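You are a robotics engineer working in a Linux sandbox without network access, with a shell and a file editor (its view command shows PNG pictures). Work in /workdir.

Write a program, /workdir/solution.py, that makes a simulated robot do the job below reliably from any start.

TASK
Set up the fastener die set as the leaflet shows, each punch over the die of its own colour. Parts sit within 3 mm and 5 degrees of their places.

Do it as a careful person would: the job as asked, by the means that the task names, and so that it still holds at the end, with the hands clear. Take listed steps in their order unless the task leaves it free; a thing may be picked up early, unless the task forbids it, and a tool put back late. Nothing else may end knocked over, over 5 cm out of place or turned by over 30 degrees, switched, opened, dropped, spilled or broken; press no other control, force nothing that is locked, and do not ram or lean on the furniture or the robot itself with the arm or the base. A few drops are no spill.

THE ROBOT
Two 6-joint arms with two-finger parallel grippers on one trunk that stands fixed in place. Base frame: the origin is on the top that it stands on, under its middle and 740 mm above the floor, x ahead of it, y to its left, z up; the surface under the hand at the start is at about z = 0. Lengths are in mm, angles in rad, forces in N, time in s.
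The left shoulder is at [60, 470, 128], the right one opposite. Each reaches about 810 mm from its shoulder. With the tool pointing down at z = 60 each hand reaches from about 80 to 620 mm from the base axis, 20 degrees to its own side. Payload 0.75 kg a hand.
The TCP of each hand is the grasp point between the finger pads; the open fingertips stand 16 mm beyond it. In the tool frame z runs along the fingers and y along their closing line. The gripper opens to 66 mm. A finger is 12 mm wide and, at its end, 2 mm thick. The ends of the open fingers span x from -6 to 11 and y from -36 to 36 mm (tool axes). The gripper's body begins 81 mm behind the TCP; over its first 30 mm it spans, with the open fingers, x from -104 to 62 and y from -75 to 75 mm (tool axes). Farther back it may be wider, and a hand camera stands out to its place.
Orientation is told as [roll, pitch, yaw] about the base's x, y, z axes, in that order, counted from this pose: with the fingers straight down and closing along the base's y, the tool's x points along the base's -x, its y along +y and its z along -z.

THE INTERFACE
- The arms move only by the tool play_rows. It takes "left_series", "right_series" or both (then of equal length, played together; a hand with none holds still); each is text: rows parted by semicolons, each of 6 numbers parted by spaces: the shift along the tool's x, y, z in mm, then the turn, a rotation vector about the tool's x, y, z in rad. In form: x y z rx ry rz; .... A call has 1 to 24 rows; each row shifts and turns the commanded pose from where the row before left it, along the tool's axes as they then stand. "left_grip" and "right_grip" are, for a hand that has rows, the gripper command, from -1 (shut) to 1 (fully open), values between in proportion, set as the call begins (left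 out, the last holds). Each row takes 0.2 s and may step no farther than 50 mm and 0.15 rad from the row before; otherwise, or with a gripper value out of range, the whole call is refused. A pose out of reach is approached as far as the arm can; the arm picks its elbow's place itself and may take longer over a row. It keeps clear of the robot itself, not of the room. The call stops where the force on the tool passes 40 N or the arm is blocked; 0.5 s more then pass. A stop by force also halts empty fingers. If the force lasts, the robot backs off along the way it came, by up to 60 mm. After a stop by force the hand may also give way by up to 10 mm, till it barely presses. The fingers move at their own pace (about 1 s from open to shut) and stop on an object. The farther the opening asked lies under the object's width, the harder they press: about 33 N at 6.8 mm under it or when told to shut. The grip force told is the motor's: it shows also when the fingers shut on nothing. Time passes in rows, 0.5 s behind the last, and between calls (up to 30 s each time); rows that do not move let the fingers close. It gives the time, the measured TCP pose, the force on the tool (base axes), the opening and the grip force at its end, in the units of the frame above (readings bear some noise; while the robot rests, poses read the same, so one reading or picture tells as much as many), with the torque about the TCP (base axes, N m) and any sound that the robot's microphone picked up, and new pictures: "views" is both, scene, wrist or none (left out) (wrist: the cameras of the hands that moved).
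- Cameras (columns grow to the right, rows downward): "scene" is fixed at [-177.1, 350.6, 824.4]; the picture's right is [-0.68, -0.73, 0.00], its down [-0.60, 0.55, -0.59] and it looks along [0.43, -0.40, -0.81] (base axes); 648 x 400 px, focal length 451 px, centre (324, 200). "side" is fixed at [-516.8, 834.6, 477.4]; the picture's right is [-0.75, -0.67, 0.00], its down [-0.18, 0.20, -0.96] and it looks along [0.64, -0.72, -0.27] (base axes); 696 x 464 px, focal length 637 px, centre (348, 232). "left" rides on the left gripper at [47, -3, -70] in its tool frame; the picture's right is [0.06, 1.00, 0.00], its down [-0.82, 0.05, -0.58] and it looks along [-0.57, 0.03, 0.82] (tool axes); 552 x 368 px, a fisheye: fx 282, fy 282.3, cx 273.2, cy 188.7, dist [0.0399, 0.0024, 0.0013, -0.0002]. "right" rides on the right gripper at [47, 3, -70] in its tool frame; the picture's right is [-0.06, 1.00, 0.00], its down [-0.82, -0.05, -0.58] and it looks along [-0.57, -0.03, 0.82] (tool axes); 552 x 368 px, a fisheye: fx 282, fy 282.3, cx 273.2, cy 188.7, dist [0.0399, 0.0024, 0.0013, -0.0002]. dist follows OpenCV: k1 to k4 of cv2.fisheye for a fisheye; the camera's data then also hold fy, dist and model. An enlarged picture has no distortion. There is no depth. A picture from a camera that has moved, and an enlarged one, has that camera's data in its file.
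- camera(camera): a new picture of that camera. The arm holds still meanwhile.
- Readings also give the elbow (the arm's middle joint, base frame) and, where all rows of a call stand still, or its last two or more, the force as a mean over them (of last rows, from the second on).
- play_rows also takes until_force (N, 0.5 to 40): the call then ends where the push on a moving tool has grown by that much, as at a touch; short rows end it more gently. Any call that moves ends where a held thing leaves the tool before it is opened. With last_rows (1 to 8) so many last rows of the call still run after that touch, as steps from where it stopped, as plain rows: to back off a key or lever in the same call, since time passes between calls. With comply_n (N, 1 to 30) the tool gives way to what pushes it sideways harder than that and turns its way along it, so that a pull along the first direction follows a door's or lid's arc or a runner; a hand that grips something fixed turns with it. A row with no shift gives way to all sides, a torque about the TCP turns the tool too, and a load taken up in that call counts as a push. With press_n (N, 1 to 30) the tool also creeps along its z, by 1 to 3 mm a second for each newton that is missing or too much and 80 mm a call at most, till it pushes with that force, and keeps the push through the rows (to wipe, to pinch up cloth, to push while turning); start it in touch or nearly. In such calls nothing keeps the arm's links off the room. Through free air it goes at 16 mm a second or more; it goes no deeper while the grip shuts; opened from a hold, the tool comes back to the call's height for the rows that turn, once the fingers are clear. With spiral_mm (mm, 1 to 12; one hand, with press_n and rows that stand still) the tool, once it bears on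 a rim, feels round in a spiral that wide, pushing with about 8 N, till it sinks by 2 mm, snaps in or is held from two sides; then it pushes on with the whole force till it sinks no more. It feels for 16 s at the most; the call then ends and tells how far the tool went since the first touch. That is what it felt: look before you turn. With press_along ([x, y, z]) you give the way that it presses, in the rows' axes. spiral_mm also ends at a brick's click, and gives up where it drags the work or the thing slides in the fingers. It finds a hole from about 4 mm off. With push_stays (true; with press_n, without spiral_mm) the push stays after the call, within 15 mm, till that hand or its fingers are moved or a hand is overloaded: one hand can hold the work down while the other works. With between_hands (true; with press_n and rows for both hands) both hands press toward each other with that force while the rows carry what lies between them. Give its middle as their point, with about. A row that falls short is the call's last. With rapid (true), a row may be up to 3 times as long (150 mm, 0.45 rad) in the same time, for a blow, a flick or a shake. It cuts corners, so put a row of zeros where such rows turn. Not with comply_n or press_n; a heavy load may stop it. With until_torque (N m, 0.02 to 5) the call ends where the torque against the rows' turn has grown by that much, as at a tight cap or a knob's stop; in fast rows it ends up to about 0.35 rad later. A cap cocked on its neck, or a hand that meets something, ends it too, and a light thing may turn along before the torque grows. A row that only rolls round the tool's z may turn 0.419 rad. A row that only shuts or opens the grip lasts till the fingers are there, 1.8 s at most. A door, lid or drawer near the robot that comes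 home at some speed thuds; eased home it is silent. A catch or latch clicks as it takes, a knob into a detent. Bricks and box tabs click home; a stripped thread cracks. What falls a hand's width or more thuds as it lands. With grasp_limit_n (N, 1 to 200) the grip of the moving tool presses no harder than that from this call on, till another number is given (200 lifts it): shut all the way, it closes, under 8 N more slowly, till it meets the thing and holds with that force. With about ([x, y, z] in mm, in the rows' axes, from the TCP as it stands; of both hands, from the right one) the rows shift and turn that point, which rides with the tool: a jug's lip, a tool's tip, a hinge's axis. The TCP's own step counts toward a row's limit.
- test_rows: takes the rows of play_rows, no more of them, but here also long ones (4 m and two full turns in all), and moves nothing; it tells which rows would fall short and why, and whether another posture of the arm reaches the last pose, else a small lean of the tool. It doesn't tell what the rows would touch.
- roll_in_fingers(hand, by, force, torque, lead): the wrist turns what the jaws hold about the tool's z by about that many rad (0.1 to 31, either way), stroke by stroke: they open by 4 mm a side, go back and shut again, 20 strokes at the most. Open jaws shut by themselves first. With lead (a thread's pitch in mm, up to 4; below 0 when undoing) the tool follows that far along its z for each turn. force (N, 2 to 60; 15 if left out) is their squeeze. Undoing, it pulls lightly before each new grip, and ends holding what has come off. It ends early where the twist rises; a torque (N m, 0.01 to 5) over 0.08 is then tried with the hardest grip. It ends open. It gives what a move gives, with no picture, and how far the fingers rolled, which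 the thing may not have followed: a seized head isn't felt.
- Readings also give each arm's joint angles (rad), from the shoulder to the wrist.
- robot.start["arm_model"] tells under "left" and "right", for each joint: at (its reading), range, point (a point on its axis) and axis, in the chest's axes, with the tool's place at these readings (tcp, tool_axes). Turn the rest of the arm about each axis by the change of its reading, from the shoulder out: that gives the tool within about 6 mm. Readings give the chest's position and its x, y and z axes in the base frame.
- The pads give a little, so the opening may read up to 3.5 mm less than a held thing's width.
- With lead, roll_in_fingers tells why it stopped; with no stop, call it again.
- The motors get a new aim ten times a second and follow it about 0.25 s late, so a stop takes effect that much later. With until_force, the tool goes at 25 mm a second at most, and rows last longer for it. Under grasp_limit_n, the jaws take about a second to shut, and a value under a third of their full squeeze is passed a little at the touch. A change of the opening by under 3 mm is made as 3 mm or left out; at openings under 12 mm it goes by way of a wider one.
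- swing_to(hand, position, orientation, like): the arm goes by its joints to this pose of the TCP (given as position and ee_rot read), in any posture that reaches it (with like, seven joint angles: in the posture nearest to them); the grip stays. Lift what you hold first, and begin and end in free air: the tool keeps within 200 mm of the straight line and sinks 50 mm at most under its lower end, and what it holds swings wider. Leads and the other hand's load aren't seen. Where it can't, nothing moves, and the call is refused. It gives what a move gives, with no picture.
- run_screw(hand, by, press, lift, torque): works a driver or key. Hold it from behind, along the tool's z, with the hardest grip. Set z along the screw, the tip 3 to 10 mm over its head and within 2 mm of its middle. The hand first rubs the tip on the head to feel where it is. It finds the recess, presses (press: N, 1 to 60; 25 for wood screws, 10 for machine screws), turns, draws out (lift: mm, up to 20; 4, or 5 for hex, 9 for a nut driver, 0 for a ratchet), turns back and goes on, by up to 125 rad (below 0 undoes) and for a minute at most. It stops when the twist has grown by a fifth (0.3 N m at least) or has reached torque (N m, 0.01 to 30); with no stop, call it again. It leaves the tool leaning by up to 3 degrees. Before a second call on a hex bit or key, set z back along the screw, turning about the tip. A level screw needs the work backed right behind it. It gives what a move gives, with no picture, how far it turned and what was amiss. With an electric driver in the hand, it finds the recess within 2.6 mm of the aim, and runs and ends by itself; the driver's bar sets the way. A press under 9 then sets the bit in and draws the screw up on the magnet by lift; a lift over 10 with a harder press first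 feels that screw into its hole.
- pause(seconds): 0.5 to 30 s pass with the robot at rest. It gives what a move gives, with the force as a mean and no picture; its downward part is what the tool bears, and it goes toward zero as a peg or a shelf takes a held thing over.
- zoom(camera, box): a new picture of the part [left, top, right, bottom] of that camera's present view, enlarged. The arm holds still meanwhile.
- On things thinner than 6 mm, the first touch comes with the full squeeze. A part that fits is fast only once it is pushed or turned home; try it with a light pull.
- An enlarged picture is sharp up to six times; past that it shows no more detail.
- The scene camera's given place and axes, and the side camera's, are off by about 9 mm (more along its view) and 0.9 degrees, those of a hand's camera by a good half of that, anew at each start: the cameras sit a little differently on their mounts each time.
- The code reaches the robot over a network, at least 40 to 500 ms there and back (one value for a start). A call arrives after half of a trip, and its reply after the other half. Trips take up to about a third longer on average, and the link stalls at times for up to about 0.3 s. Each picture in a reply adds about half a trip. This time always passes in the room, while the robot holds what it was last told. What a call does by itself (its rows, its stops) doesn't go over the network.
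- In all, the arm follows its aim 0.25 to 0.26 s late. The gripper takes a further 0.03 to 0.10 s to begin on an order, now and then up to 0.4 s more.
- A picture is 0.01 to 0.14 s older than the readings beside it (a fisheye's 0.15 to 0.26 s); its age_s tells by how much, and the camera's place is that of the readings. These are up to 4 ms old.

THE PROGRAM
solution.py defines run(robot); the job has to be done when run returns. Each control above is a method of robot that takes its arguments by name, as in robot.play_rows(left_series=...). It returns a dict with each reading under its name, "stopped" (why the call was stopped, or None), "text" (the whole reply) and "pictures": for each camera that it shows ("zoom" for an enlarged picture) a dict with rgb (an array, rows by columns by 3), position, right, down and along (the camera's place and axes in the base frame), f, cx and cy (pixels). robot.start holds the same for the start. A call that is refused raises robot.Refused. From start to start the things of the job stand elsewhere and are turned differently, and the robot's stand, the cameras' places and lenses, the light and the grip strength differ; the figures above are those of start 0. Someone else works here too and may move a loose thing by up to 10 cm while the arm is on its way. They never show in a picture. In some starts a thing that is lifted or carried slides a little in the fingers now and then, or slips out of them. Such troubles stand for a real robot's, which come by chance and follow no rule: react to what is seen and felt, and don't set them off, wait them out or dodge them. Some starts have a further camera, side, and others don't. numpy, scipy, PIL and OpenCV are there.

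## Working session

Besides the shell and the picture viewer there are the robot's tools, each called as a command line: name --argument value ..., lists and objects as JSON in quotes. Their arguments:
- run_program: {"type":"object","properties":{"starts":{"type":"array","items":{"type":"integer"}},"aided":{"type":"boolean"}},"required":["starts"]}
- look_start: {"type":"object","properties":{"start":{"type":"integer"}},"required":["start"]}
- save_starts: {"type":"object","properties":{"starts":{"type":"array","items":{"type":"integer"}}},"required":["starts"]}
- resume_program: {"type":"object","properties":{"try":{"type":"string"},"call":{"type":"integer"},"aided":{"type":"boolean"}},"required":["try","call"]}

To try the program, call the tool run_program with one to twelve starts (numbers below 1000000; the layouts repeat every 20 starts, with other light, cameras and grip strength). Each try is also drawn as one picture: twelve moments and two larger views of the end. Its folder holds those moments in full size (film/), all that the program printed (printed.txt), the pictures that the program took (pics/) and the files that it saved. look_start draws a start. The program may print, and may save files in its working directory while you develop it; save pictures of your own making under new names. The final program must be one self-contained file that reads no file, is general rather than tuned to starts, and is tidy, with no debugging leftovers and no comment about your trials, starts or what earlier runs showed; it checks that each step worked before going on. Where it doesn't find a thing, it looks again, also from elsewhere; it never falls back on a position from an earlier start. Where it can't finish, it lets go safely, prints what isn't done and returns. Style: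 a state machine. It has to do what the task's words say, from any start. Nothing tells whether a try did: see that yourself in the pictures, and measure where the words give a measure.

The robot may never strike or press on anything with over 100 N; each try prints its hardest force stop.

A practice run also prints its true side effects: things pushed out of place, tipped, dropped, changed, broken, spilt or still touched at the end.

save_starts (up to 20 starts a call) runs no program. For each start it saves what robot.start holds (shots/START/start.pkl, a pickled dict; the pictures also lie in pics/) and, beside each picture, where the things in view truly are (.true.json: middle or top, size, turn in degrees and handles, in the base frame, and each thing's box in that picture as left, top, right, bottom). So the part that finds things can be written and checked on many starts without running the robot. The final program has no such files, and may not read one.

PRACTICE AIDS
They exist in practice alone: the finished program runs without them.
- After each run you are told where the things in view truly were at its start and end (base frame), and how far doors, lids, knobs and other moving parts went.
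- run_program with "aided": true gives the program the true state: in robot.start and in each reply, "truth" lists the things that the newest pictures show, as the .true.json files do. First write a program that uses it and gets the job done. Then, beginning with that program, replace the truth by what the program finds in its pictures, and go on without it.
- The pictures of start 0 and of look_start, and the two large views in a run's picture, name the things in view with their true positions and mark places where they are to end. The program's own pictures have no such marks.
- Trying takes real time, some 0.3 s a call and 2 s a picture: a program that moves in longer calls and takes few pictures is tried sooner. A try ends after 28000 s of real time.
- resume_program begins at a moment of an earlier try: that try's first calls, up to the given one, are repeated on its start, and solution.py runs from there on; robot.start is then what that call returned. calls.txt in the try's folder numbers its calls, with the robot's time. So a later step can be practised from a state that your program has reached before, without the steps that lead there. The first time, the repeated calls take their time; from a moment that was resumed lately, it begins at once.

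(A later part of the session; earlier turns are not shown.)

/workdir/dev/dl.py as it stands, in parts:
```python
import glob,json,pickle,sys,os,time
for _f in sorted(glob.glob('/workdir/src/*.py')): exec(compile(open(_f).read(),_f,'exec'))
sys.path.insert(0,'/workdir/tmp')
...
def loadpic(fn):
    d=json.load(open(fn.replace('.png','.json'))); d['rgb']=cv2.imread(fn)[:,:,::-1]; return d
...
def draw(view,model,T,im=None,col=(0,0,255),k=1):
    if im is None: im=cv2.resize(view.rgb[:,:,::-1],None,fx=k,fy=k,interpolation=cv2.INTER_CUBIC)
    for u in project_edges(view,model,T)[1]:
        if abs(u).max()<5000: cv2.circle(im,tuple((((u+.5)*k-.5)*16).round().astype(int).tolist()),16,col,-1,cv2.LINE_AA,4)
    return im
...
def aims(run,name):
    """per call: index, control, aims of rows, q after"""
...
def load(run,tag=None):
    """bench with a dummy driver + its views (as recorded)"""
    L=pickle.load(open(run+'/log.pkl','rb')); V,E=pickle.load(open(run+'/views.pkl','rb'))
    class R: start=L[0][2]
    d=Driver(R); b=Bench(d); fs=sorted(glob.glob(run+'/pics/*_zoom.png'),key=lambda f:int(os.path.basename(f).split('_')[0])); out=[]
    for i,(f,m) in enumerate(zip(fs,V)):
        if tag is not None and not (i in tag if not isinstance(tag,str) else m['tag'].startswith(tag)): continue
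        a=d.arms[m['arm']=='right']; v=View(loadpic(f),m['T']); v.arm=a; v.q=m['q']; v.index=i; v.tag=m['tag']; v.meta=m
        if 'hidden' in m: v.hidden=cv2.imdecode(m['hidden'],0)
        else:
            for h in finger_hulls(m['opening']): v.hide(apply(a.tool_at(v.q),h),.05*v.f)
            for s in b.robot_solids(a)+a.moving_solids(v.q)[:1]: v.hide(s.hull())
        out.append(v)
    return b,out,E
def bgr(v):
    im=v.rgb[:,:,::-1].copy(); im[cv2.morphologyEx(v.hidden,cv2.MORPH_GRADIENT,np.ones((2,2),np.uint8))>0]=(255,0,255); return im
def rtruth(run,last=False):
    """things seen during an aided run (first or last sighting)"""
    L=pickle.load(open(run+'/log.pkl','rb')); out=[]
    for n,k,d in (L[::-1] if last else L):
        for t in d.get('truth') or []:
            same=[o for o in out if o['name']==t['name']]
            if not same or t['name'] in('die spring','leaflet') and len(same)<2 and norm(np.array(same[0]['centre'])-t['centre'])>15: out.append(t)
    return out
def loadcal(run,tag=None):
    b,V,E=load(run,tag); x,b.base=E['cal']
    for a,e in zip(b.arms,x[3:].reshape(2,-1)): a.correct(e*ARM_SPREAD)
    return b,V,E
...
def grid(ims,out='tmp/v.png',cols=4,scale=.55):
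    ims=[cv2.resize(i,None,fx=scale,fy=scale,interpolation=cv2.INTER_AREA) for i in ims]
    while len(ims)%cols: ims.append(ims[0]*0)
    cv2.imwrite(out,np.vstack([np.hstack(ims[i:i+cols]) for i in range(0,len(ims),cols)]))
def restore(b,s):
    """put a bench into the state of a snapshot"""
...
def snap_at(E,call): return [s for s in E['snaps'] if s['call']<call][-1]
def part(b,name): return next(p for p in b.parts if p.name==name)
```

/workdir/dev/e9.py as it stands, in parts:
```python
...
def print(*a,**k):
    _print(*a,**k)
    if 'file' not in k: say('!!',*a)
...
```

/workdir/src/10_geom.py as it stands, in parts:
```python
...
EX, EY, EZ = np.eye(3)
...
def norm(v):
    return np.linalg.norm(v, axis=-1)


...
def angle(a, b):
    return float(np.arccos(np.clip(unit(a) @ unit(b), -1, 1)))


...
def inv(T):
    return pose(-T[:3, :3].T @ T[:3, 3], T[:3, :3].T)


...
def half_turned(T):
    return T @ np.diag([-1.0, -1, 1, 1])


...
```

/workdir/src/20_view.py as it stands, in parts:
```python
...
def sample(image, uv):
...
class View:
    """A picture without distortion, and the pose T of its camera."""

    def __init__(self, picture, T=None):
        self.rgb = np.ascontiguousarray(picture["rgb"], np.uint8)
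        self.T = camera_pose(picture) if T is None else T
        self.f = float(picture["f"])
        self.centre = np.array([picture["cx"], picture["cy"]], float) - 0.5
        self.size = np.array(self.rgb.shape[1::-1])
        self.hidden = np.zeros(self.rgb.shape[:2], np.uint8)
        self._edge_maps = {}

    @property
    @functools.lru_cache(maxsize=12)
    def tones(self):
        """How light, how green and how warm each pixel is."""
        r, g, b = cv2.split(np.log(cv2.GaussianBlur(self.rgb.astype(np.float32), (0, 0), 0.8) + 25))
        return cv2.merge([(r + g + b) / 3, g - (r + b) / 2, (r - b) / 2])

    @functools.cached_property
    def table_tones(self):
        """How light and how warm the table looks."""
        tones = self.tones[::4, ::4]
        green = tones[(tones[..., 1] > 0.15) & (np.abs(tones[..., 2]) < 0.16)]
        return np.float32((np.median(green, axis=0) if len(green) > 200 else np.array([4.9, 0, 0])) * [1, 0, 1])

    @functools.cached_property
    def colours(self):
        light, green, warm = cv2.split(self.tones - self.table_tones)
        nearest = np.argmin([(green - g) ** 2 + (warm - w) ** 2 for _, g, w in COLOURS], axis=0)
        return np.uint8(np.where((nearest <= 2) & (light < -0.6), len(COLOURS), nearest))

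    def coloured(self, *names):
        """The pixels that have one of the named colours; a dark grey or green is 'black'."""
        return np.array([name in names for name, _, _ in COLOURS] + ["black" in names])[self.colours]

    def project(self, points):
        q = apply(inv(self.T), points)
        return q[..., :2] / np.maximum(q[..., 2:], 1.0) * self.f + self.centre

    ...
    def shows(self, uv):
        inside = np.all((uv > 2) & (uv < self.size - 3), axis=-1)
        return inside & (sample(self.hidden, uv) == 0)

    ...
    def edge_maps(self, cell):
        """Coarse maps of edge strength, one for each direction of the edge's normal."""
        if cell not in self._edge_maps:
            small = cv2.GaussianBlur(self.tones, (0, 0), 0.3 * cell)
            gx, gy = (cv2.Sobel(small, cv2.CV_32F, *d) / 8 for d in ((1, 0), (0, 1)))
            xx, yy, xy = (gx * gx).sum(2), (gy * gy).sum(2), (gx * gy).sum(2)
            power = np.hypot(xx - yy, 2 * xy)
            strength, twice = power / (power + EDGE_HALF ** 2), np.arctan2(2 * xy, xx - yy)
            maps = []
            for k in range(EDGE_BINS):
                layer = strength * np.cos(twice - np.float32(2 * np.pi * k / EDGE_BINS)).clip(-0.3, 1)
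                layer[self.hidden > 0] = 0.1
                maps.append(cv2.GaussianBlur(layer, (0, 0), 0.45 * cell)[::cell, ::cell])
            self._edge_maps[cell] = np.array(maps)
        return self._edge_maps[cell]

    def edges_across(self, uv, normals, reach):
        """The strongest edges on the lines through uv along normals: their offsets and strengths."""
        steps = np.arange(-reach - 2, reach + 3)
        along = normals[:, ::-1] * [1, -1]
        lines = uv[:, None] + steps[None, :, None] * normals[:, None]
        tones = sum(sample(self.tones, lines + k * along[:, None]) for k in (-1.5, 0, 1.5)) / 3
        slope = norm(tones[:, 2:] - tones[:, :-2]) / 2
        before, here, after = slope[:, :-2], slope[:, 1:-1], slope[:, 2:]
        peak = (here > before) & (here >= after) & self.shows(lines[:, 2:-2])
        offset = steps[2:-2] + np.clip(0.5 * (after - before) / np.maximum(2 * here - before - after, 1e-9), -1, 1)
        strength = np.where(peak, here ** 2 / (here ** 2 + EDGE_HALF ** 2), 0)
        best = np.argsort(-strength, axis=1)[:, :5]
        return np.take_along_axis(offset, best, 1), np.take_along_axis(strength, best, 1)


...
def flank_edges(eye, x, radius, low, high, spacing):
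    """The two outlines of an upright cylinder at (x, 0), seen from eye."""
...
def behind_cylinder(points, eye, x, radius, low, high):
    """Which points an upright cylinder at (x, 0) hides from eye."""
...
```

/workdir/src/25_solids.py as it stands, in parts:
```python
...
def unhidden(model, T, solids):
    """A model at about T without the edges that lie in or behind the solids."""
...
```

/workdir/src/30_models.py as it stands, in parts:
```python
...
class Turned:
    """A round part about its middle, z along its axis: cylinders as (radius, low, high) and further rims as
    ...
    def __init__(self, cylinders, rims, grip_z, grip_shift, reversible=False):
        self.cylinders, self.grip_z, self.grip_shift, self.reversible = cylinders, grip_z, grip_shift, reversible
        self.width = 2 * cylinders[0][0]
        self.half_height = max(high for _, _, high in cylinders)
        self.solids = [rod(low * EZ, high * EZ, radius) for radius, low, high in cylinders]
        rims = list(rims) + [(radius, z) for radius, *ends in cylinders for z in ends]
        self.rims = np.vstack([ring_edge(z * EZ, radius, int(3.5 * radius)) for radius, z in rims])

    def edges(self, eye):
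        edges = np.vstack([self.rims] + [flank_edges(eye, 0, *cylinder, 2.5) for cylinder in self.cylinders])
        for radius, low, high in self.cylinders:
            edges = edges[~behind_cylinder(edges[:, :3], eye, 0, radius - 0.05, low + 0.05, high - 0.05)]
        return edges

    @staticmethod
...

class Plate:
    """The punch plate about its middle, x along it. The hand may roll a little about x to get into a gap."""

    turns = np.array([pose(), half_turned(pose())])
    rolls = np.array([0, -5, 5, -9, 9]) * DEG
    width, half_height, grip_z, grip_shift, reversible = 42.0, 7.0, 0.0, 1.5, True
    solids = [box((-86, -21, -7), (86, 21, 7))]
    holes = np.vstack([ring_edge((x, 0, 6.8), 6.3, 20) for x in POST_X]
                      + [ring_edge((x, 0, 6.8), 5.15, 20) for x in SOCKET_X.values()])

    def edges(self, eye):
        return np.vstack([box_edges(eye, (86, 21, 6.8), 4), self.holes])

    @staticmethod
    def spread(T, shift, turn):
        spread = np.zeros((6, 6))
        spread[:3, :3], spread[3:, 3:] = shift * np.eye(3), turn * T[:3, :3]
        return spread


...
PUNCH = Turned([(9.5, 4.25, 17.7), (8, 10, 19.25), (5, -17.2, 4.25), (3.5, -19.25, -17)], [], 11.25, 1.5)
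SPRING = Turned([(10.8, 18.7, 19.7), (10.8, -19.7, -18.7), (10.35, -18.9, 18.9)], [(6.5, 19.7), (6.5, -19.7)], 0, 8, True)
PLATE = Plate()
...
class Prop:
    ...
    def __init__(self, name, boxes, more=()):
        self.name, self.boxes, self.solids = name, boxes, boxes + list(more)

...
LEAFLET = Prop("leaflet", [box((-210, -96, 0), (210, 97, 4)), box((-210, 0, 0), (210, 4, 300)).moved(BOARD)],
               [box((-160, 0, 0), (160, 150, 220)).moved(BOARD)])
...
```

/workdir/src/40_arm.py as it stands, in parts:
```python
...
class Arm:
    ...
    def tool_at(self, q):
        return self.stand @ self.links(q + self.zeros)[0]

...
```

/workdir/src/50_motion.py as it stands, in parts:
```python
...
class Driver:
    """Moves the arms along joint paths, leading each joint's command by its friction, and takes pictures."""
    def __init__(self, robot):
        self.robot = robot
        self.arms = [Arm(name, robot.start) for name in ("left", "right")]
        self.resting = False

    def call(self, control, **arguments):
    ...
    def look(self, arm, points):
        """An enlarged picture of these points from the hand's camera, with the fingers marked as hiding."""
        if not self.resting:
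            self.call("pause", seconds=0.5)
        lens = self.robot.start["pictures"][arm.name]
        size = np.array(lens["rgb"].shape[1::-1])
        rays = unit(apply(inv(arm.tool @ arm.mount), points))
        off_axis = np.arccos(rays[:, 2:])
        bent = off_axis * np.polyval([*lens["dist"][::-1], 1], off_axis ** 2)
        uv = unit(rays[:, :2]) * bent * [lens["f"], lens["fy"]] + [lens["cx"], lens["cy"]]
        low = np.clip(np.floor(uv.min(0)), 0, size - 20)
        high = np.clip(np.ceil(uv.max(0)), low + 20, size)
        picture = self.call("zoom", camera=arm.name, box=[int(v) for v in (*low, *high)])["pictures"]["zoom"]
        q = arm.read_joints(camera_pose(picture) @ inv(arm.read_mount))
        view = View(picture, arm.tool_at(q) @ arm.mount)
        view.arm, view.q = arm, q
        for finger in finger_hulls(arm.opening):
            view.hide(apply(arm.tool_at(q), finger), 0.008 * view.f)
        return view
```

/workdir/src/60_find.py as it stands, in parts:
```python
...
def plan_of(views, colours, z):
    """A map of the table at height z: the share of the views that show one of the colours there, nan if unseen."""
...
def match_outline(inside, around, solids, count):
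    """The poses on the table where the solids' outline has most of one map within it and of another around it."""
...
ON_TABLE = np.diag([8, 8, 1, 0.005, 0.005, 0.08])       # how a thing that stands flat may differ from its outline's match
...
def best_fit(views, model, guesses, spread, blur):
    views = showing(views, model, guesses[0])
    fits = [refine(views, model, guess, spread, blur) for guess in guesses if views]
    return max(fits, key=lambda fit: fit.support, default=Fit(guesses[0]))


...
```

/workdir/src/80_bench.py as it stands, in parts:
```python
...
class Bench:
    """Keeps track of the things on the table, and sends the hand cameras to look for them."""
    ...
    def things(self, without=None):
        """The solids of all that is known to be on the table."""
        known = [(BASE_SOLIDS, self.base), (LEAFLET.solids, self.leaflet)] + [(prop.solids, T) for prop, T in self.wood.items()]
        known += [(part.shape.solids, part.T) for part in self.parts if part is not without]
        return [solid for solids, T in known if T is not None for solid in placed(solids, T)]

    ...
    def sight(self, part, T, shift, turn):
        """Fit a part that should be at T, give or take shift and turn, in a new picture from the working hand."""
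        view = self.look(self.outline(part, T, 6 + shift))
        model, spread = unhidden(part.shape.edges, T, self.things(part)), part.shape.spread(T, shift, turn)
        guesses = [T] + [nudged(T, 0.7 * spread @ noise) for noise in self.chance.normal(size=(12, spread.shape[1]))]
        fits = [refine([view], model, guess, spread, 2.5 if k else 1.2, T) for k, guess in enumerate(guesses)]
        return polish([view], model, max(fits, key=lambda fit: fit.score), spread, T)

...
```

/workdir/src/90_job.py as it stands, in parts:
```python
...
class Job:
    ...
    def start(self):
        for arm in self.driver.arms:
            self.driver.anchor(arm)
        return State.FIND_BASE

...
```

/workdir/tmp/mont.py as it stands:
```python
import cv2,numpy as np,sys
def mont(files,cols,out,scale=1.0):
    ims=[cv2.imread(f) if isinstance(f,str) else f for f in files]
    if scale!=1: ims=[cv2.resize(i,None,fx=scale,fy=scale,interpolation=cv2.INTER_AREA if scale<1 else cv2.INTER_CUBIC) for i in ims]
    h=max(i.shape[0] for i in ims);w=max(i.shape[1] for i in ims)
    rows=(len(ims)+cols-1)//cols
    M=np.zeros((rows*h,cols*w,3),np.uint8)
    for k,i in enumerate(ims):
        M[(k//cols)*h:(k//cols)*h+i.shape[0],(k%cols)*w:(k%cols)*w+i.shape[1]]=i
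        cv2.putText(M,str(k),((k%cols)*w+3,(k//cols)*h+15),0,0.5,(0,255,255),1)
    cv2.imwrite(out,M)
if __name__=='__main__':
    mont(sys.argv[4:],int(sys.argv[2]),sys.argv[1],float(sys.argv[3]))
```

```bash
cd /workdir && sed -n 133,145p runs/012_start300/say.txt; sed -n 223,233p runs/012_start300/say.txt
```

```text
303   plan right spring right beta -9 open 37.6 stop None
303 == APPROACH right spring t=513 cpu=31
307   sight right spring v106 sup 0.66 seen 1.00 [ 0.7  0.4 -0.   0.7 -1.4  0. ]
307 == GRASP right spring t=524 cpu=31
308   straight z=61.5 [-0.5 -0.7 -4.3 -0.4  0.3  0.3] F [11.3 12.9 -1. ]
309   straight z=61.5 [ 0.4  0.1 -0.7  0.2 -0.1 -0.3] F [11.6 12.2 -0.3]
309   settle [ 0.4  0.1 -0.7  0.2 -0.1 -0.3] F [11.6 12.2 -0.3]
310   straight z=37.5 [ 1.1  0.2  2.6  0.2 -0.4  0. ] F [1.4 1.3 2.9]
311   settle [-0.2 -0.6 -0.   0.1 -0.1 -0.1] F [2.2 0.9 2.4]
313   grip 0 20.1
314   straight z=78.3 [-1.1 -0.8 -3.9 -0.2  0.5 -0.1] F [ 0.   1.2 -5.2]
314 == CARRY right spring t=536 cpu=32
316   sight right spring v107 sup 0.48 seen 0.77 [ 2.7  2.   0.3  4.6 -4.7  0.1]
454   sight right spring v171 sup 0.67 seen 1.00 [-0.5  0.5 -1.2  1.   1.1 -0. ]
454 == GRASP right spring t=737 cpu=47
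455   straight z=61.1 [-1.3 -0.7 -1.1 -0.1 -0.3  0.3] F [-0.8  2.1  2.5]
455   settle [-1.3 -0.7 -1.1 -0.1 -0.3  0.3] F [-0.8  2.1  2.5]
456   straight z=37.1 [-0.2  0.3  0.8  0.1 -0.2  0.1] F [-0.3  0.8  3.4]
456   settle [-0.2  0.3  0.8  0.1 -0.2  0.1] F [-0.3  0.8  3.4]
458   grip 0 20.5
459   straight z=82.5 [ 0.1 -0.5 -0.7 -0.2 -0.1  0.2] F [ 0.1  0.2 -4.7]
459 == CARRY right spring t=747 cpu=47
461   sight right spring v172 sup 0.61 seen 0.66 [-0.1  1.   1.1  0.1 -0.7 -0. ]
464   sight right spring v173 sup 0.61 seen 0.79 [-0.2  0.1  0.1  0.4  0.5  0. ]
```

```bash
cd /workdir && cat > tmp/b.py <<'EOF'
exec(open('dev/dl.py').read())
run,name,lo,hi=sys.argv[1],sys.argv[2],int(sys.argv[3]),int(sys.argv[4])
a,out=aims('runs/'+run,name)
for i,n,A,q,d in out:
    if lo<=i<=hi: print(i,n[:5],len(A),'q',q.round(4).tolist(),'lead',((A[-1]-q)*1000).round(1),d[name+'_position'],d[name+'_force'])
EOF
python tmp/b.py 012_start300 right 305 315;  python tmp/b.py 012_start303 right 264 273
```

```text
305 play_ 20 q [0.8905, 0.7612, 0.8988, -0.0328, 1.3087, -0.105] lead [  1.6 -14.7  -4.5   1.4 -12.4  -5.4] [431.8, -20.6, 80.8] [-9.3, -11.6, -1.0]
306 pause 1 q [0.8905, 0.761, 0.8987, -0.0328, 1.3087, -0.105] lead [  1.6 -14.5  -4.5   1.4 -12.4  -5.4] [431.8, -20.6, 80.9] [-9.4, -11.9, -1.8]
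308 play_ 6 q [0.8954, 0.7549, 0.9945, -0.0399, 1.199, -0.105] lead [  1.4 -40.9   4.9  -0.6 -12.1   6.6] [430.0, -20.0, 56.6] [11.3, 12.9, -1.0]
309 play_ 4 q [0.8952, 0.7464, 0.9995, -0.04, 1.1898, -0.094] lead [  1.7 -38.2  -0.1  -0.5  -3.9   0. ] [430.8, -19.2, 60.2] [11.6, 12.2, -0.3]
310 play_ 10 q [0.8954, 0.7637, 1.0383, -0.0439, 1.1294, -0.098] lead [  1.5 -10.3   3.3   3.4  -4.4  -5.5] [431.4, -19.0, 39.6] [1.4, 1.3, 2.9]
311 play_ 3 q [0.8951, 0.7645, 1.0452, -0.04, 1.127, -0.098] lead [ 3.  -9.9 -0.6 -0.5 -1.9  4.4] [430.1, -19.8, 36.9] [2.2, 0.9, 2.4]
312 play_ 1 q [0.8977, 0.7709, 1.0453, -0.0438, 1.1403, -0.093] lead [  0.4 -16.2  -0.6   3.3 -15.3  -0.6] [427.5, -21.8, 32.7] [-8.2, -10.8, -0.1]
313 pause 1 q [0.8977, 0.7709, 1.0453, -0.0438, 1.1403, -0.093] lead [  0.4 -16.2  -0.6   3.3 -15.3  -0.6] [427.5, -21.8, 32.7] [-7.9, -11.2, 0.0]
314 play_ 12 q [0.8971, 0.7377, 0.9663, -0.04, 1.261, -0.093] lead [  1.  -41.  -13.9  -0.5  -2.6  -0.6] [426.7, -22.8, 73.7] [0.0, 1.2, -5.2]
315 pause 1 q [0.8971, 0.7377, 0.9663, -0.04, 1.261, -0.093] lead [  1.  -41.  -13.9  -0.5  -2.6  -0.6] [426.7, -22.8, 73.7] [-0.8, 1.0, -4.9]
264 pause 1 q [1.5655, 0.8599, 0.7266, 0.1218, 1.5718, 1.246] lead [  5.4  10.2 -51.4  -0.4  18.8  -1.8] [38.7, 93.0, 75.7] [1.3, -15.1, -1.0]
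266 play_ 7 q [1.5735, 0.8672, 0.7825, 0.0872, 1.5065, 1.246] lead [  6.1   3.  -29.2  -2.9  11.1  -1.5] [41.1, 93.5, 54.1] [-0.2, -1.2, 2.1]
267 play_ 8 q [1.574, 0.8586, 0.7764, 0.089, 1.5006, 1.243] lead [ -6.6 -17.1 -42.4   0.6  22.1   0.4] [40.5, 96.6, 60.8] [-0.8, 17.5, -0.4]
268 play_ 12 q [1.5725, 0.8749, 0.8386, 0.0928, 1.4362, 1.236] lead [ -6.1   8.3 -38.5  -3.2  16.4   4.1] [40.7, 93.9, 33.1] [-0.1, -5.8, 1.3]
269 play_ 7 q [1.5726, 0.8742, 0.832, 0.0858, 1.4439, 1.244] lead [ -6.2 -19.5 -47.7   0.3  15.    9.2] [42.0, 94.0, 35.3] [-0.5, 3.9, -3.7]
270 play_ 3 q [1.5725, 0.8717, 0.8312, 0.0888, 1.4369, 1.244] lead [ -6.  -16.9 -52.2   2.1  21.9  -2.7] [41.5, 95.8, 37.0] [-0.7, 8.3, -2.8]
271 play_ 1 q [1.5722, 0.8712, 0.831, 0.0907, 1.436, 1.243] lead [ -5.7 -16.4 -52.    0.3  22.9  -1.7] [41.3, 96.1, 37.4] [-0.8, 6.6, -0.4]
272 pause 1 q [1.5722, 0.8712, 0.831, 0.0907, 1.436, 1.243] lead [ -5.7 -16.4 -52.    0.3  22.9  -1.7] [41.3, 96.1, 37.4] [-0.2, 7.8, -0.1]
273 play_ 10 q [1.5727, 0.8486, 0.7286, 0.0909, 1.5603, 1.253] lead [ -6.3 -13.2 -62.    0.1  27.4   7.6] [40.8, 95.3, 80.8] [0.4, 0.5, -4.9]
```

```bash
cd /workdir && cat > tmp/c.py <<'EOF'
exec(open('dev/dl.py').read())
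R=[]
for run in sys.argv[1:]:
  for name in ('left','right'):
    a,out=aims(run,name)
    for (i0,n0,A0,q0,d0),(i,n,A,q,d) in zip(out,out[1:]):
        if n=='play_rows' and len(A)==1 and abs(d[name+'_opening']-d0[name+'_opening'])>3:
            R.append((q[2],'%s %s %d q2 %.2f q3 %.2f q5 %.2f'%(run[-3:],name[0],i,q[1],q[2],q[4]),((q-q0)*1000).round().astype(int),round(norm(np.array(d[name+'_position'])-d0[name+'_position']),1)))
for r in sorted(R,key=lambda r:r[0]): print(*r[1:])
EOF
python tmp/c.py runs/012_*
```

```text
303 r 271 q2 0.87 q3 0.83 q5 1.44 [ 0 -1  0  2 -1 -1] 0.5
300 l 262 q2 0.80 q3 0.95 q5 1.39 [ 0  0  1  3 -1  0] 0.6
300 r 312 q2 0.77 q3 1.05 q5 1.14 [ 3  6  0 -4 13  5] 5.3
300 l 235 q2 0.67 q3 1.18 q5 1.29 [0 0 3 0 0 0] 1.3
300 l 273 q2 0.67 q3 1.21 q5 1.16 [ 0  3  0 -7  1  3] 2.2
300 l 202 q2 0.55 q3 1.40 q5 1.19 [0 1 0 0 0 0] 0.8
300 r 603 q2 0.47 q3 1.57 q5 1.04 [ 1  0  0  0  3 -2] 0.7
300 l 186 q2 0.47 q3 1.57 q5 1.10 [0 2 0 0 0 0] 1.0
300 l 299 q2 0.39 q3 1.61 q5 1.07 [ 0  5 -1  0  9  0] 3.0
300 r 512 q2 0.44 q3 1.62 q5 0.97 [ 2 -1  3 -4 -6  0] 0.5
300 r 613 q2 0.43 q3 1.63 q5 0.96 [1 1 0 0 1 0] 0.8
303 r 190 q2 0.43 q3 1.64 q5 1.04 [ 0  0  2 -1 -4  3] 0.6
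300 r 457 q2 0.38 q3 1.75 q5 0.89 [ -6   2   1  14   0 -18] 0.9
300 r 502 q2 0.36 q3 1.77 q5 0.73 [ 0  0  3 -7 -6  5] 1.2
303 r 303 q2 0.32 q3 1.80 q5 0.97 [ 0  0  0 -5 -1  3] 0.6
303 r 380 q2 0.34 q3 1.85 q5 0.93 [ 0  0 -1 -2  3  5] 0.5
300 r 358 q2 0.31 q3 1.86 q5 1.11 [  0   7   4  -5 -13  -3] 4.2
303 r 445 q2 0.24 q3 1.91 q5 0.98 [1 0 0 0 2 0] 0.5
303 r 217 q2 0.23 q3 1.98 q5 0.92 [0 0 0 0 0 0] 0.3
303 r 243 q2 0.17 q3 2.07 q5 0.88 [ 0  0  1  0 -2 -4] 0.1
303 r 475 q2 0.07 q3 2.16 q5 0.90 [ 4  3 -1  2 -1  9] 1.8
300 l 213 q2 0.09 q3 2.17 q5 0.89 [ 1  0  0  1 -3  0] 0.6
303 r 293 q2 -0.01 q3 2.19 q5 1.03 [ 0  1  0 -1 -2  6] 0.5
303 r 414 q2 0.03 q3 2.20 q5 0.89 [ 1  0  0 -4  0  0] 0.4
303 r 358 q2 -0.05 q3 2.24 q5 1.10 [ -9   2   1  -5 -14  -1] 4.2
303 r 434 q2 -0.19 q3 2.25 q5 1.06 [ 5  3  3 -7 -5  1] 1.8
300 l 247 q2 0.01 q3 2.28 q5 0.85 [ 1 -1  1  0 -5  0] 0.9
303 r 465 q2 -0.22 q3 2.28 q5 1.06 [  0   1   3   0 -10  -4] 1.5
303 r 491 q2 -0.24 q3 2.30 q5 1.07 [-4  3  2  1 -4 -1] 1.5
303 r 403 q2 -0.22 q3 2.33 q5 1.00 [0 0 0 0 2 0] 0.3
303 r 207 q2 -0.08 q3 2.34 q5 0.85 [ 0  0  0 -2  2  0] 0.4
303 r 333 q2 -0.18 q3 2.38 q5 0.92 [ 1 -1  4  2 -7 -2] 0.9
303 r 233 q2 -0.12 q3 2.38 q5 0.85 [0 0 0 0 2 0] 0.4
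303 r 323 q2 -0.20 q3 2.39 q5 0.91 [-1  0  0  3  2  0] 0.5
303 r 258 q2 -0.14 q3 2.41 q5 0.85 [-1  0  0  1  0  0] 0.0
```

```bash
cd /workdir && cat > tmp/d.py <<'EOF'
exec(open('dev/dl.py').read())
for run in sorted(glob.glob('runs/01[012]_*')):
    if not os.path.exists(run+'/views.pkl'): continue
    b,V,E=load(run,list(range(0,150,4))); o=[]
    for a in b.arms:
        t=np.array([v.table_tones for v in V if v.arm is a and v.table_tones[0]!=np.float32(4.9)])
        if len(t): o.append('%s light %.2f+-%.2f warm %.3f+-%.3f'%(a.name[0],np.median(t[:,0]),t[:,0].std(),np.median(t[:,2]),t[:,2].std()))
    print(run[-3:],*o)
EOF
python tmp/d.py
```

```text
202 l light 5.19+-0.06 warm -0.058+-0.002 r light 5.10+-0.12 warm -0.056+-0.002
203 l light 4.88+-0.09 warm 0.005+-0.003 r light 4.93+-0.03 warm -0.008+-0.002
205 l light 4.92+-0.02 warm -0.037+-0.002 r light 5.06+-0.07 warm 0.038+-0.001
208 l light 4.87+-0.08 warm 0.038+-0.003 r light 4.99+-0.08 warm 0.040+-0.007
211 l light 5.17+-0.10 warm 0.014+-0.002 r light 5.07+-0.04 warm 0.009+-0.001
213 l light 4.80+-0.07 warm -0.022+-0.003 r light 4.91+-0.09 warm -0.004+-0.001
215 l light 5.11+-0.13 warm -0.056+-0.002 r light 5.20+-0.03 warm -0.045+-0.002
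217 l light 4.86+-0.12 warm 0.008+-0.003 r light 4.88+-0.03 warm -0.003+-0.004
222 l light 4.98+-0.11 warm -0.014+-0.002 r light 4.91+-0.06 warm -0.027+-0.002
226 l light 4.90+-0.08 warm 0.017+-0.003 r light 4.91+-0.12 warm 0.077+-0.004
230 l light 4.82+-0.01 warm -0.004+-0.002
231 l light 5.08+-0.05 warm -0.065+-0.002 r light 5.06+-0.10 warm -0.075+-0.002
233 l light 4.98+-0.12 warm -0.039+-0.002 r light 4.92+-0.13 warm -0.019+-0.002
234 l light 5.01+-0.11 warm 0.008+-0.002 r light 5.02+-0.07 warm 0.004+-0.005
239 l light 4.86+-0.13 warm 0.007+-0.003 r light 4.89+-0.08 warm -0.006+-0.004
300 l light 4.83+-0.09 warm 0.019+-0.002 r light 4.90+-0.12 warm 0.014+-0.004
303 l light 4.94+-0.07 warm -0.011+-0.002 r light 4.87+-0.10 warm -0.013+-0.004
```

```bash
cd /workdir && cat > dev/ed.py <<'EOF'
import glob
def sub(a,b,count=1):
    hits=[f for f in sorted(glob.glob('/workdir/src/*.py')) if a in open(f).read()]
    assert len(hits)==1,(len(hits),a)
    s=open(hits[0]).read(); assert s.count(a)==count,(s.count(a),a)
    open(hits[0],'w').write(s.replace(a,b))
def between(a,z,b):
    """replace from a up to (not including) z"""
    hits=[f for f in sorted(glob.glob('/workdir/src/*.py')) if a in open(f).read()]
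    assert len(hits)==1,(len(hits),a)
    s=open(hits[0]).read(); assert s.count(a)==1,a
    i=s.index(a); j=s.index(z,i+1) if z else len(s)
    open(hits[0],'w').write(s[:i]+b+s[j:])
EOF
git init -q 2>/dev/null; printf 'runs\nshots\ntmp\nstart0\n' > .gitignore; git add -A >/dev/null 2>&1; git -c user.name=a -c user.email=a@b commit -qm "first whole program" ; python - <<'EOF'
exec(open('dev/ed.py').read())
sub('''    def __init__(self, picture, T=None):
''','''    def __init__(self, picture, T=None, usual_table=(4.9, 0, 0)):
''')
sub('''        self._edge_maps = {}

    @property
''','''        self.usual_table = usual_table
        self._edge_maps = {}

    @property
''')
sub('''np.float32((np.median(green, axis=0) if len(green) > 200 else np.array([4.9, 0, 0])) * [1, 0, 1])''','''np.float32(np.median(green, axis=0) * [1, 0, 1] if len(green) > 2000 else self.usual_table)''')
sub('''    def project(self, points):
''','''    @functools.cached_property
    def coils(self):
        """The inside of blue patches. Edges there are left out, or a spring's coils would be taken for its ends."""
        blue = cv2.morphologyEx(np.uint8(self.coloured("blue")), cv2.MORPH_CLOSE, np.ones((7, 7), np.uint8))
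        return cv2.erode(blue, cv2.getStructuringElement(cv2.MORPH_ELLIPSE, (7, 7)))

    def project(self, points):
''')
sub('''                layer[self.hidden > 0] = 0.1
''','''                layer[self.coils > 0], layer[self.hidden > 0] = 0, 0.1
''')
sub('''& self.shows(lines[:, 2:-2])
''','''& (self.shows(lines) & (sample(self.coils, lines) == 0))[:, 2:-2]
''')
sub('''class Plate:
''','''class Spring(Turned):
    """Of a spring only the outline is used."""

    def edges(self, eye):
        edges = super().edges(eye)
        return self.in_front(edges, 2 * edges[:, :3] - eye)


class Plate:
''')
sub('''        edges = np.vstack([self.rims] + [flank_edges(eye, 0, *cylinder, 2.5) for cylinder in self.cylinders])
''','''        return self.in_front(np.vstack([self.rims] + [flank_edges(eye, 0, *each, 2.5) for each in self.cylinders]), eye)

    def in_front(self, edges, eye):
''')
sub('''SPRING = Turned([(10.8, 18.7, 19.7), (10.8, -19.7, -18.7), (10.35, -18.9, 18.9)], [(6.5, 19.7), (6.5, -19.7)], 0, 8, True)''','''SPRING = Spring([(10.8, 18.7, 19.7), (10.8, -19.7, -18.7), (10.35, -18.9, 18.9)], [], 0, 8, True)''')
sub('''        self.resting = False
''','''        self.table_tones = {arm: View(robot.start["pictures"][arm.name]).table_tones for arm in self.arms}
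        self.resting = False
''')
sub('''View(picture, arm.tool_at(q) @ arm.mount)''','''View(picture, arm.tool_at(q) @ arm.mount, self.table_tones[arm])''')
s=open('dev/dl.py').read()
s=s.replace("    d=Driver(R); b=Bench(d);","    for h in ('left','right'):\n        f=sorted(glob.glob(run+'/pics/*_%s.png'%h)); R.start['pictures'][h]['rgb']=cv2.imread(f[0])[:,:,::-1] if f else np.zeros((368,552,3),np.uint8)\n    d=Driver(R); b=Bench(d);").replace("v=View(loadpic(f),m['T']);","v=View(loadpic(f),m['T'],d.table_tones[a]);")
open('dev/dl.py','w').write(s)
EOF
ls runs/012_start300/pics | head -5
cat > tmp/a.py <<'EOF'
exec(open('dev/dl.py').read())
ims=[]
for run,ids in (('runs/012_start300',[101,106,107,172,190,250]),('runs/012_start303',[108,114])):
    b,V,E=load(run,ids)
    for v in V:
        s=snap_at(E,v.meta['call']); restore(b,s); p=part(b,s['part'])
        T=v.arm.tool_at(v.q)@s['held'] if s['held'] is not None and v.tag!='release' else p.T if p.T is not None else b.base@p.seat
        b.look=lambda pts:v
        f=b.sight(p,T,1.5 if v.index!=107 else 4,.05); print(v.index,v.tag,f.support,f.seen,57*angle(f.T[:3,2],EZ))
        im=bgr(v); im[v.coils>0]=(im[v.coils>0]*.6+60).astype(np.uint8)
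        im=draw(v,unhidden(p.shape.edges,T,b.things(p)),f.T,im); ims.append(im)
grid(ims,scale=.62)
EOF
python tmp/a.py
```

```text
000_left.json
000_left.png
000_right.json
000_right.png
000_scene.jsonbash: git: command not found
Traceback (most recent call last):
  File "/workdir/tmp/a.py", line 9, in <module>
    f=b.sight(p,T,1.5 if v.index!=107 else 4,.05); print(v.index,v.tag,f.support,f.seen,57*angle(f.T[:3,2],EZ))
  File "/workdir/src/80_bench.py", line 243, in sight
    fits = [refine([view], model, guess, spread, 2.5 if k else 1.2, T) for k, guess in enumerate(guesses)]
            ~~~~~~^^^^^^^^^^^^^^^^^^^^^^^^^^^^^^^^^^^^^^^^^^^^^^^^^^^^
  File "/workdir/src/20_view.py", line 227, in refine
    measured = [measure_edges(view, model, T, stage) for view in views]
                ~~~~~~~~~~~~~^^^^^^^^^^^^^^^^^^^^^^^
  File "/workdir/src/20_view.py", line 206, in measure_edges
    points, uv, normals = project_edges(view, model, T)
                          ~~~~~~~~~~~~~^^^^^^^^^^^^^^^^
  File "/workdir/src/20_view.py", line 196, in project_edges
    edges = model(apply(inv(T), view.T[:3, 3]))
  File "/workdir/src/25_solids.py", line 80, in <lambda>
    return (lambda eye: remembered(*np.round(eye / 4) * 4)) if solids else model
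                        ~~~~~~~~~~^^^^^^^^^^^^^^^^^^^^^^^^
  File "/workdir/src/25_solids.py", line 79, in <lambda>
    remembered = functools.cache(lambda *eye: edges(np.array(eye)))
                                              ~~~~~^^^^^^^^^^^^^^^
  File "/workdir/src/25_solids.py", line 75, in edges
    edges = model(eye)
  File "/workdir/src/30_models.py", line 64, in edges
    return self.in_front(edges, 2 * edges[:, :3] - eye)
           ~~~~~~~~~~~~~^^^^^^^^^^^^^^^^^^^^^^^^^^^^^^^
  File "/workdir/src/30_models.py", line 48, in in_front
    edges = edges[~behind_cylinder(edges[:, :3], eye, 0, radius - 0.05, low + 0.05, high - 0.05)]
                   ~~~~~~~~~~~~~~~^^^^^^^^^^^^^^^^^^^^^^^^^^^^^^^^^^^^^^^^^^^^^^^^^^^^^^^^^^^^^^
  File "/workdir/src/20_view.py", line 174, in behind_cylinder
    d = eye - points
        ~~~~^~~~~~~~
ValueError: operands could not be broadcast together with shapes (129,3) (114,3) 
```

View /workdir/tmp/v.png

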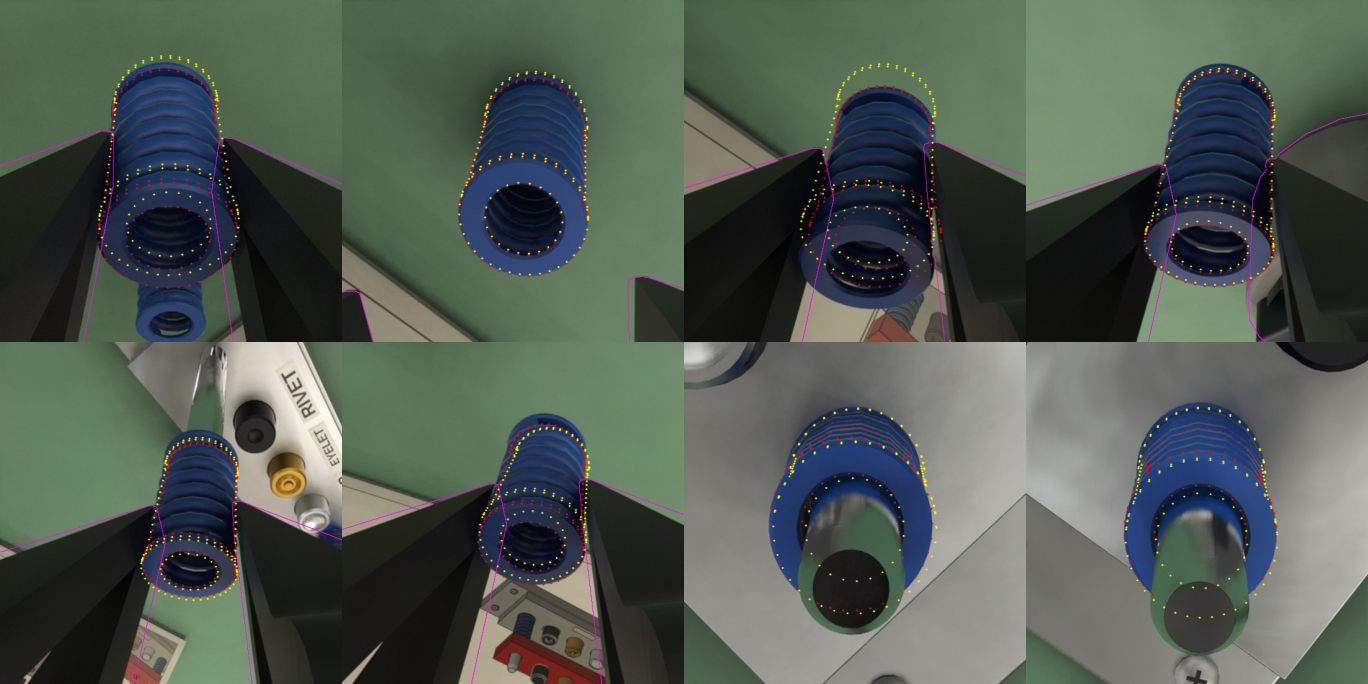

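```bash
cd /workdir && mkdir -p bak && cp -r src bak/src_012 && python - <<'EOF'
exec(open('dev/ed.py').read())
sub('''        for radius, low, high in self.cylinders:
            edges = edges[~behind_cylinder(edges[:, :3], eye, 0, radius - 0.05, low + 0.05, high - 0.05)]
        return edges
''','''        return edges[~np.any([behind_cylinder(edges[:, :3], eye, 0, radius - 0.05, low + 0.05, high - 0.05)
                              for radius, low, high in self.cylinders], axis=0)]
''')
EOF
python tmp/a.py
```

```text
101 carry 0.8332871023241627 0.5625 1.1601974801850146
106 approach 0.8062906580686584 1.0 178.84205081916537
107 carry 0.8775932414147735 0.6341463414634146 0.4957542401324931
172 carry 0.9236805567400062 0.575 0.6454357164487902
190 insert 0.9311862260789316 0.7 1.009540832424797
250 carry 0.8969519703623736 0.6455696202531646 2.483466981933093
108 release 0.9042285690929638 1.0 0.1798638418626736
114 release 0.892586041406807 1.0 0.2502183004392559
```

View /workdir/tmp/v.png

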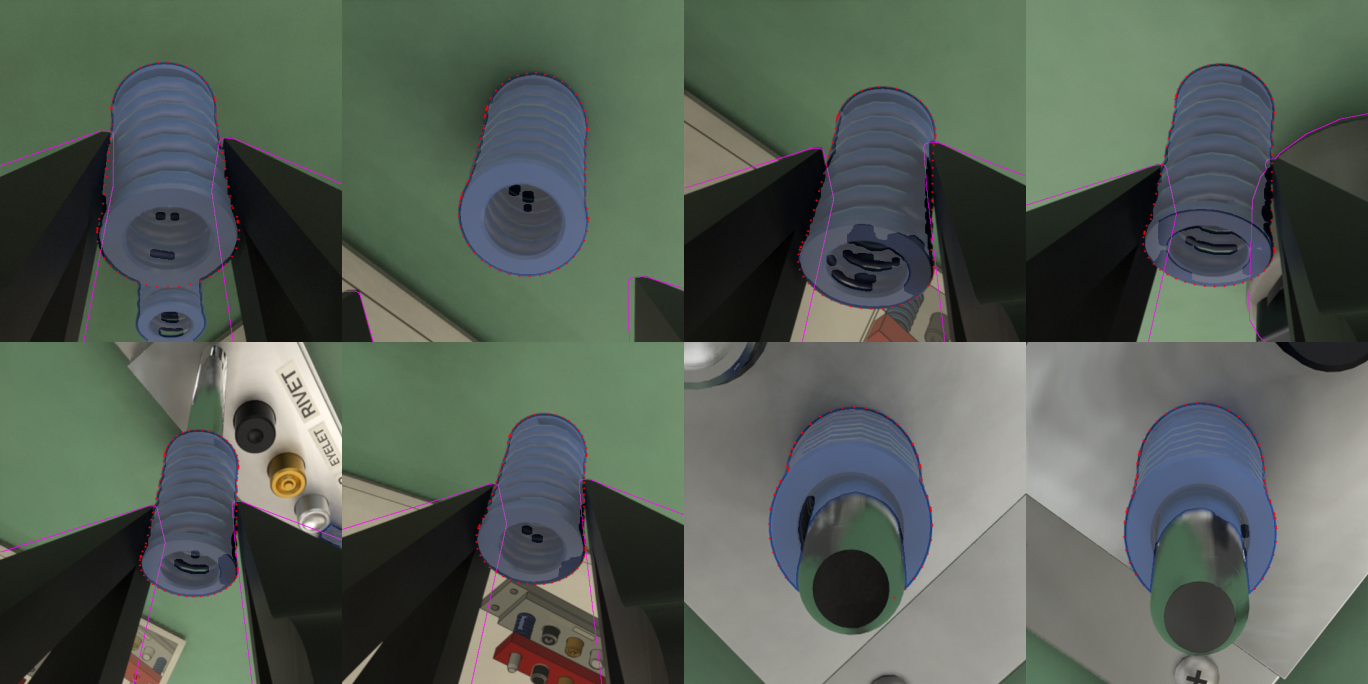

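```bash
cd /workdir && cat > tmp/e.py <<'EOF'
exec(open('dev/dl.py').read())
for run in sorted(glob.glob('runs/01[01]_*')):
    if not os.path.exists(run+'/views.pkl'): continue
    try: b,V,E=loadcal(run,'survey')
    except Exception: continue
    if len(V)<10: continue
    tr=[t['centre'] for t in rtruth(run) if t['name']=='leaflet']
    green=np.clip(5*plan_of(V,["green"],0),0,1); o=[]
    for sc,T in match_outline(1-green,green,LEAFLET.boxes[:1],3):
        f=best_fit(V,LEAFLET.edges,[T if (inv(T)@b.base)[1,3]<0 else half_turned(T)],ON_TABLE,8)
        o.append('%.2f %s sup %.2f'%(sc,(inv(b.base)@f.T)[:2,3].round(),f.support))
    print(run[-3:],*o,sep=' | ')
EOF
python tmp/e.py
```

```text
202 | 1.97 [-48. 253.] sup 0.56 | 1.38 [-72. 584.] sup 0.39 | 1.37 [-221.  583.] sup 0.42
203 | 1.79 [ 54. 320.] sup 0.54 | 1.42 [203. 278.] sup 0.21 | 1.40 [166. 244.] sup 0.15
205 | 1.81 [ 84. 331.] sup 0.63 | 1.37 [-182.  585.] sup 0.38 | 1.36 [-139.  585.] sup 0.35
208 | 1.86 [ 73. 324.] sup 0.58 | 1.42 [-362.  588.] sup 0.29 | 1.39 [-112.  584.] sup 0.29
211 | 1.60 [-122.  298.] sup 0.59 | 1.35 [-236.  343.] sup 0.14 | 1.35 [-235.  363.] sup 0.13
213 | 1.95 [-33. 327.] sup 0.56 | 1.34 [-745.  -96.] sup 0.43 | 1.33 [ 37. 258.] sup 0.11
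215 | 1.82 [ 55. 323.] sup 0.61 | 1.35 [ -1. 399.] sup 0.14 | 1.34 [107. 377.] sup 0.16
217 | 1.89 [ 98. 328.] sup 0.60 | 1.38 [223. 262.] sup 0.13 | 1.38 [223. 255.] sup 0.11
222 | 1.91 [-47. 253.] sup 0.53 | 1.40 [-156.  584.] sup 0.34 | 1.40 [-44. 585.] sup 0.29
226 | 1.43 [-62. 341.] sup 0.00 | 1.35 [-206. -455.] sup 0.60 | 1.34 [-248. -455.] sup 0.56
231 | 1.30 [-122.  295.] sup 0.00 | 1.29 [-256. -454.] sup 0.30 | 1.29 [  22. -454.] sup 0.32
233 | 1.36 [-35. 585.] sup 0.67 | 1.34 [-758.   39.] sup 0.31 | 1.34 [-31. 332.] sup 0.00
234 | 1.42 [-84. 336.] sup 0.00 | 1.37 [-247. -453.] sup 0.64 | 1.35 [ 44. 586.] sup 0.52
239 | 1.35 [-344. -456.] sup 0.53 | 1.33 [-108. -455.] sup 0.51 | 1.33 [ -93. -455.] sup 0.50
```

```bash
cd /workdir && grep -n "hid" dev/e8.py
```

```text
1:def hide(V,solids,T,g):
3:        for s in solids: v.hide(s.moved(T).hull(),g)
18:    hide(V,LEAFLET.solids,b.leaflet,5)
19:    pl=find_plate(V); hide(V,PLATE.solids,pl.T,2); say('plate',pl.support); W=[]
22:        if f.support>.4: hide(V,p.solids,f.T,2); b.wood+=[s.moved(f.T) for s in p.solids]; W.append((p.name,f.T))
23:    hide(V,BASE_SOLIDS,b.base,2)
```

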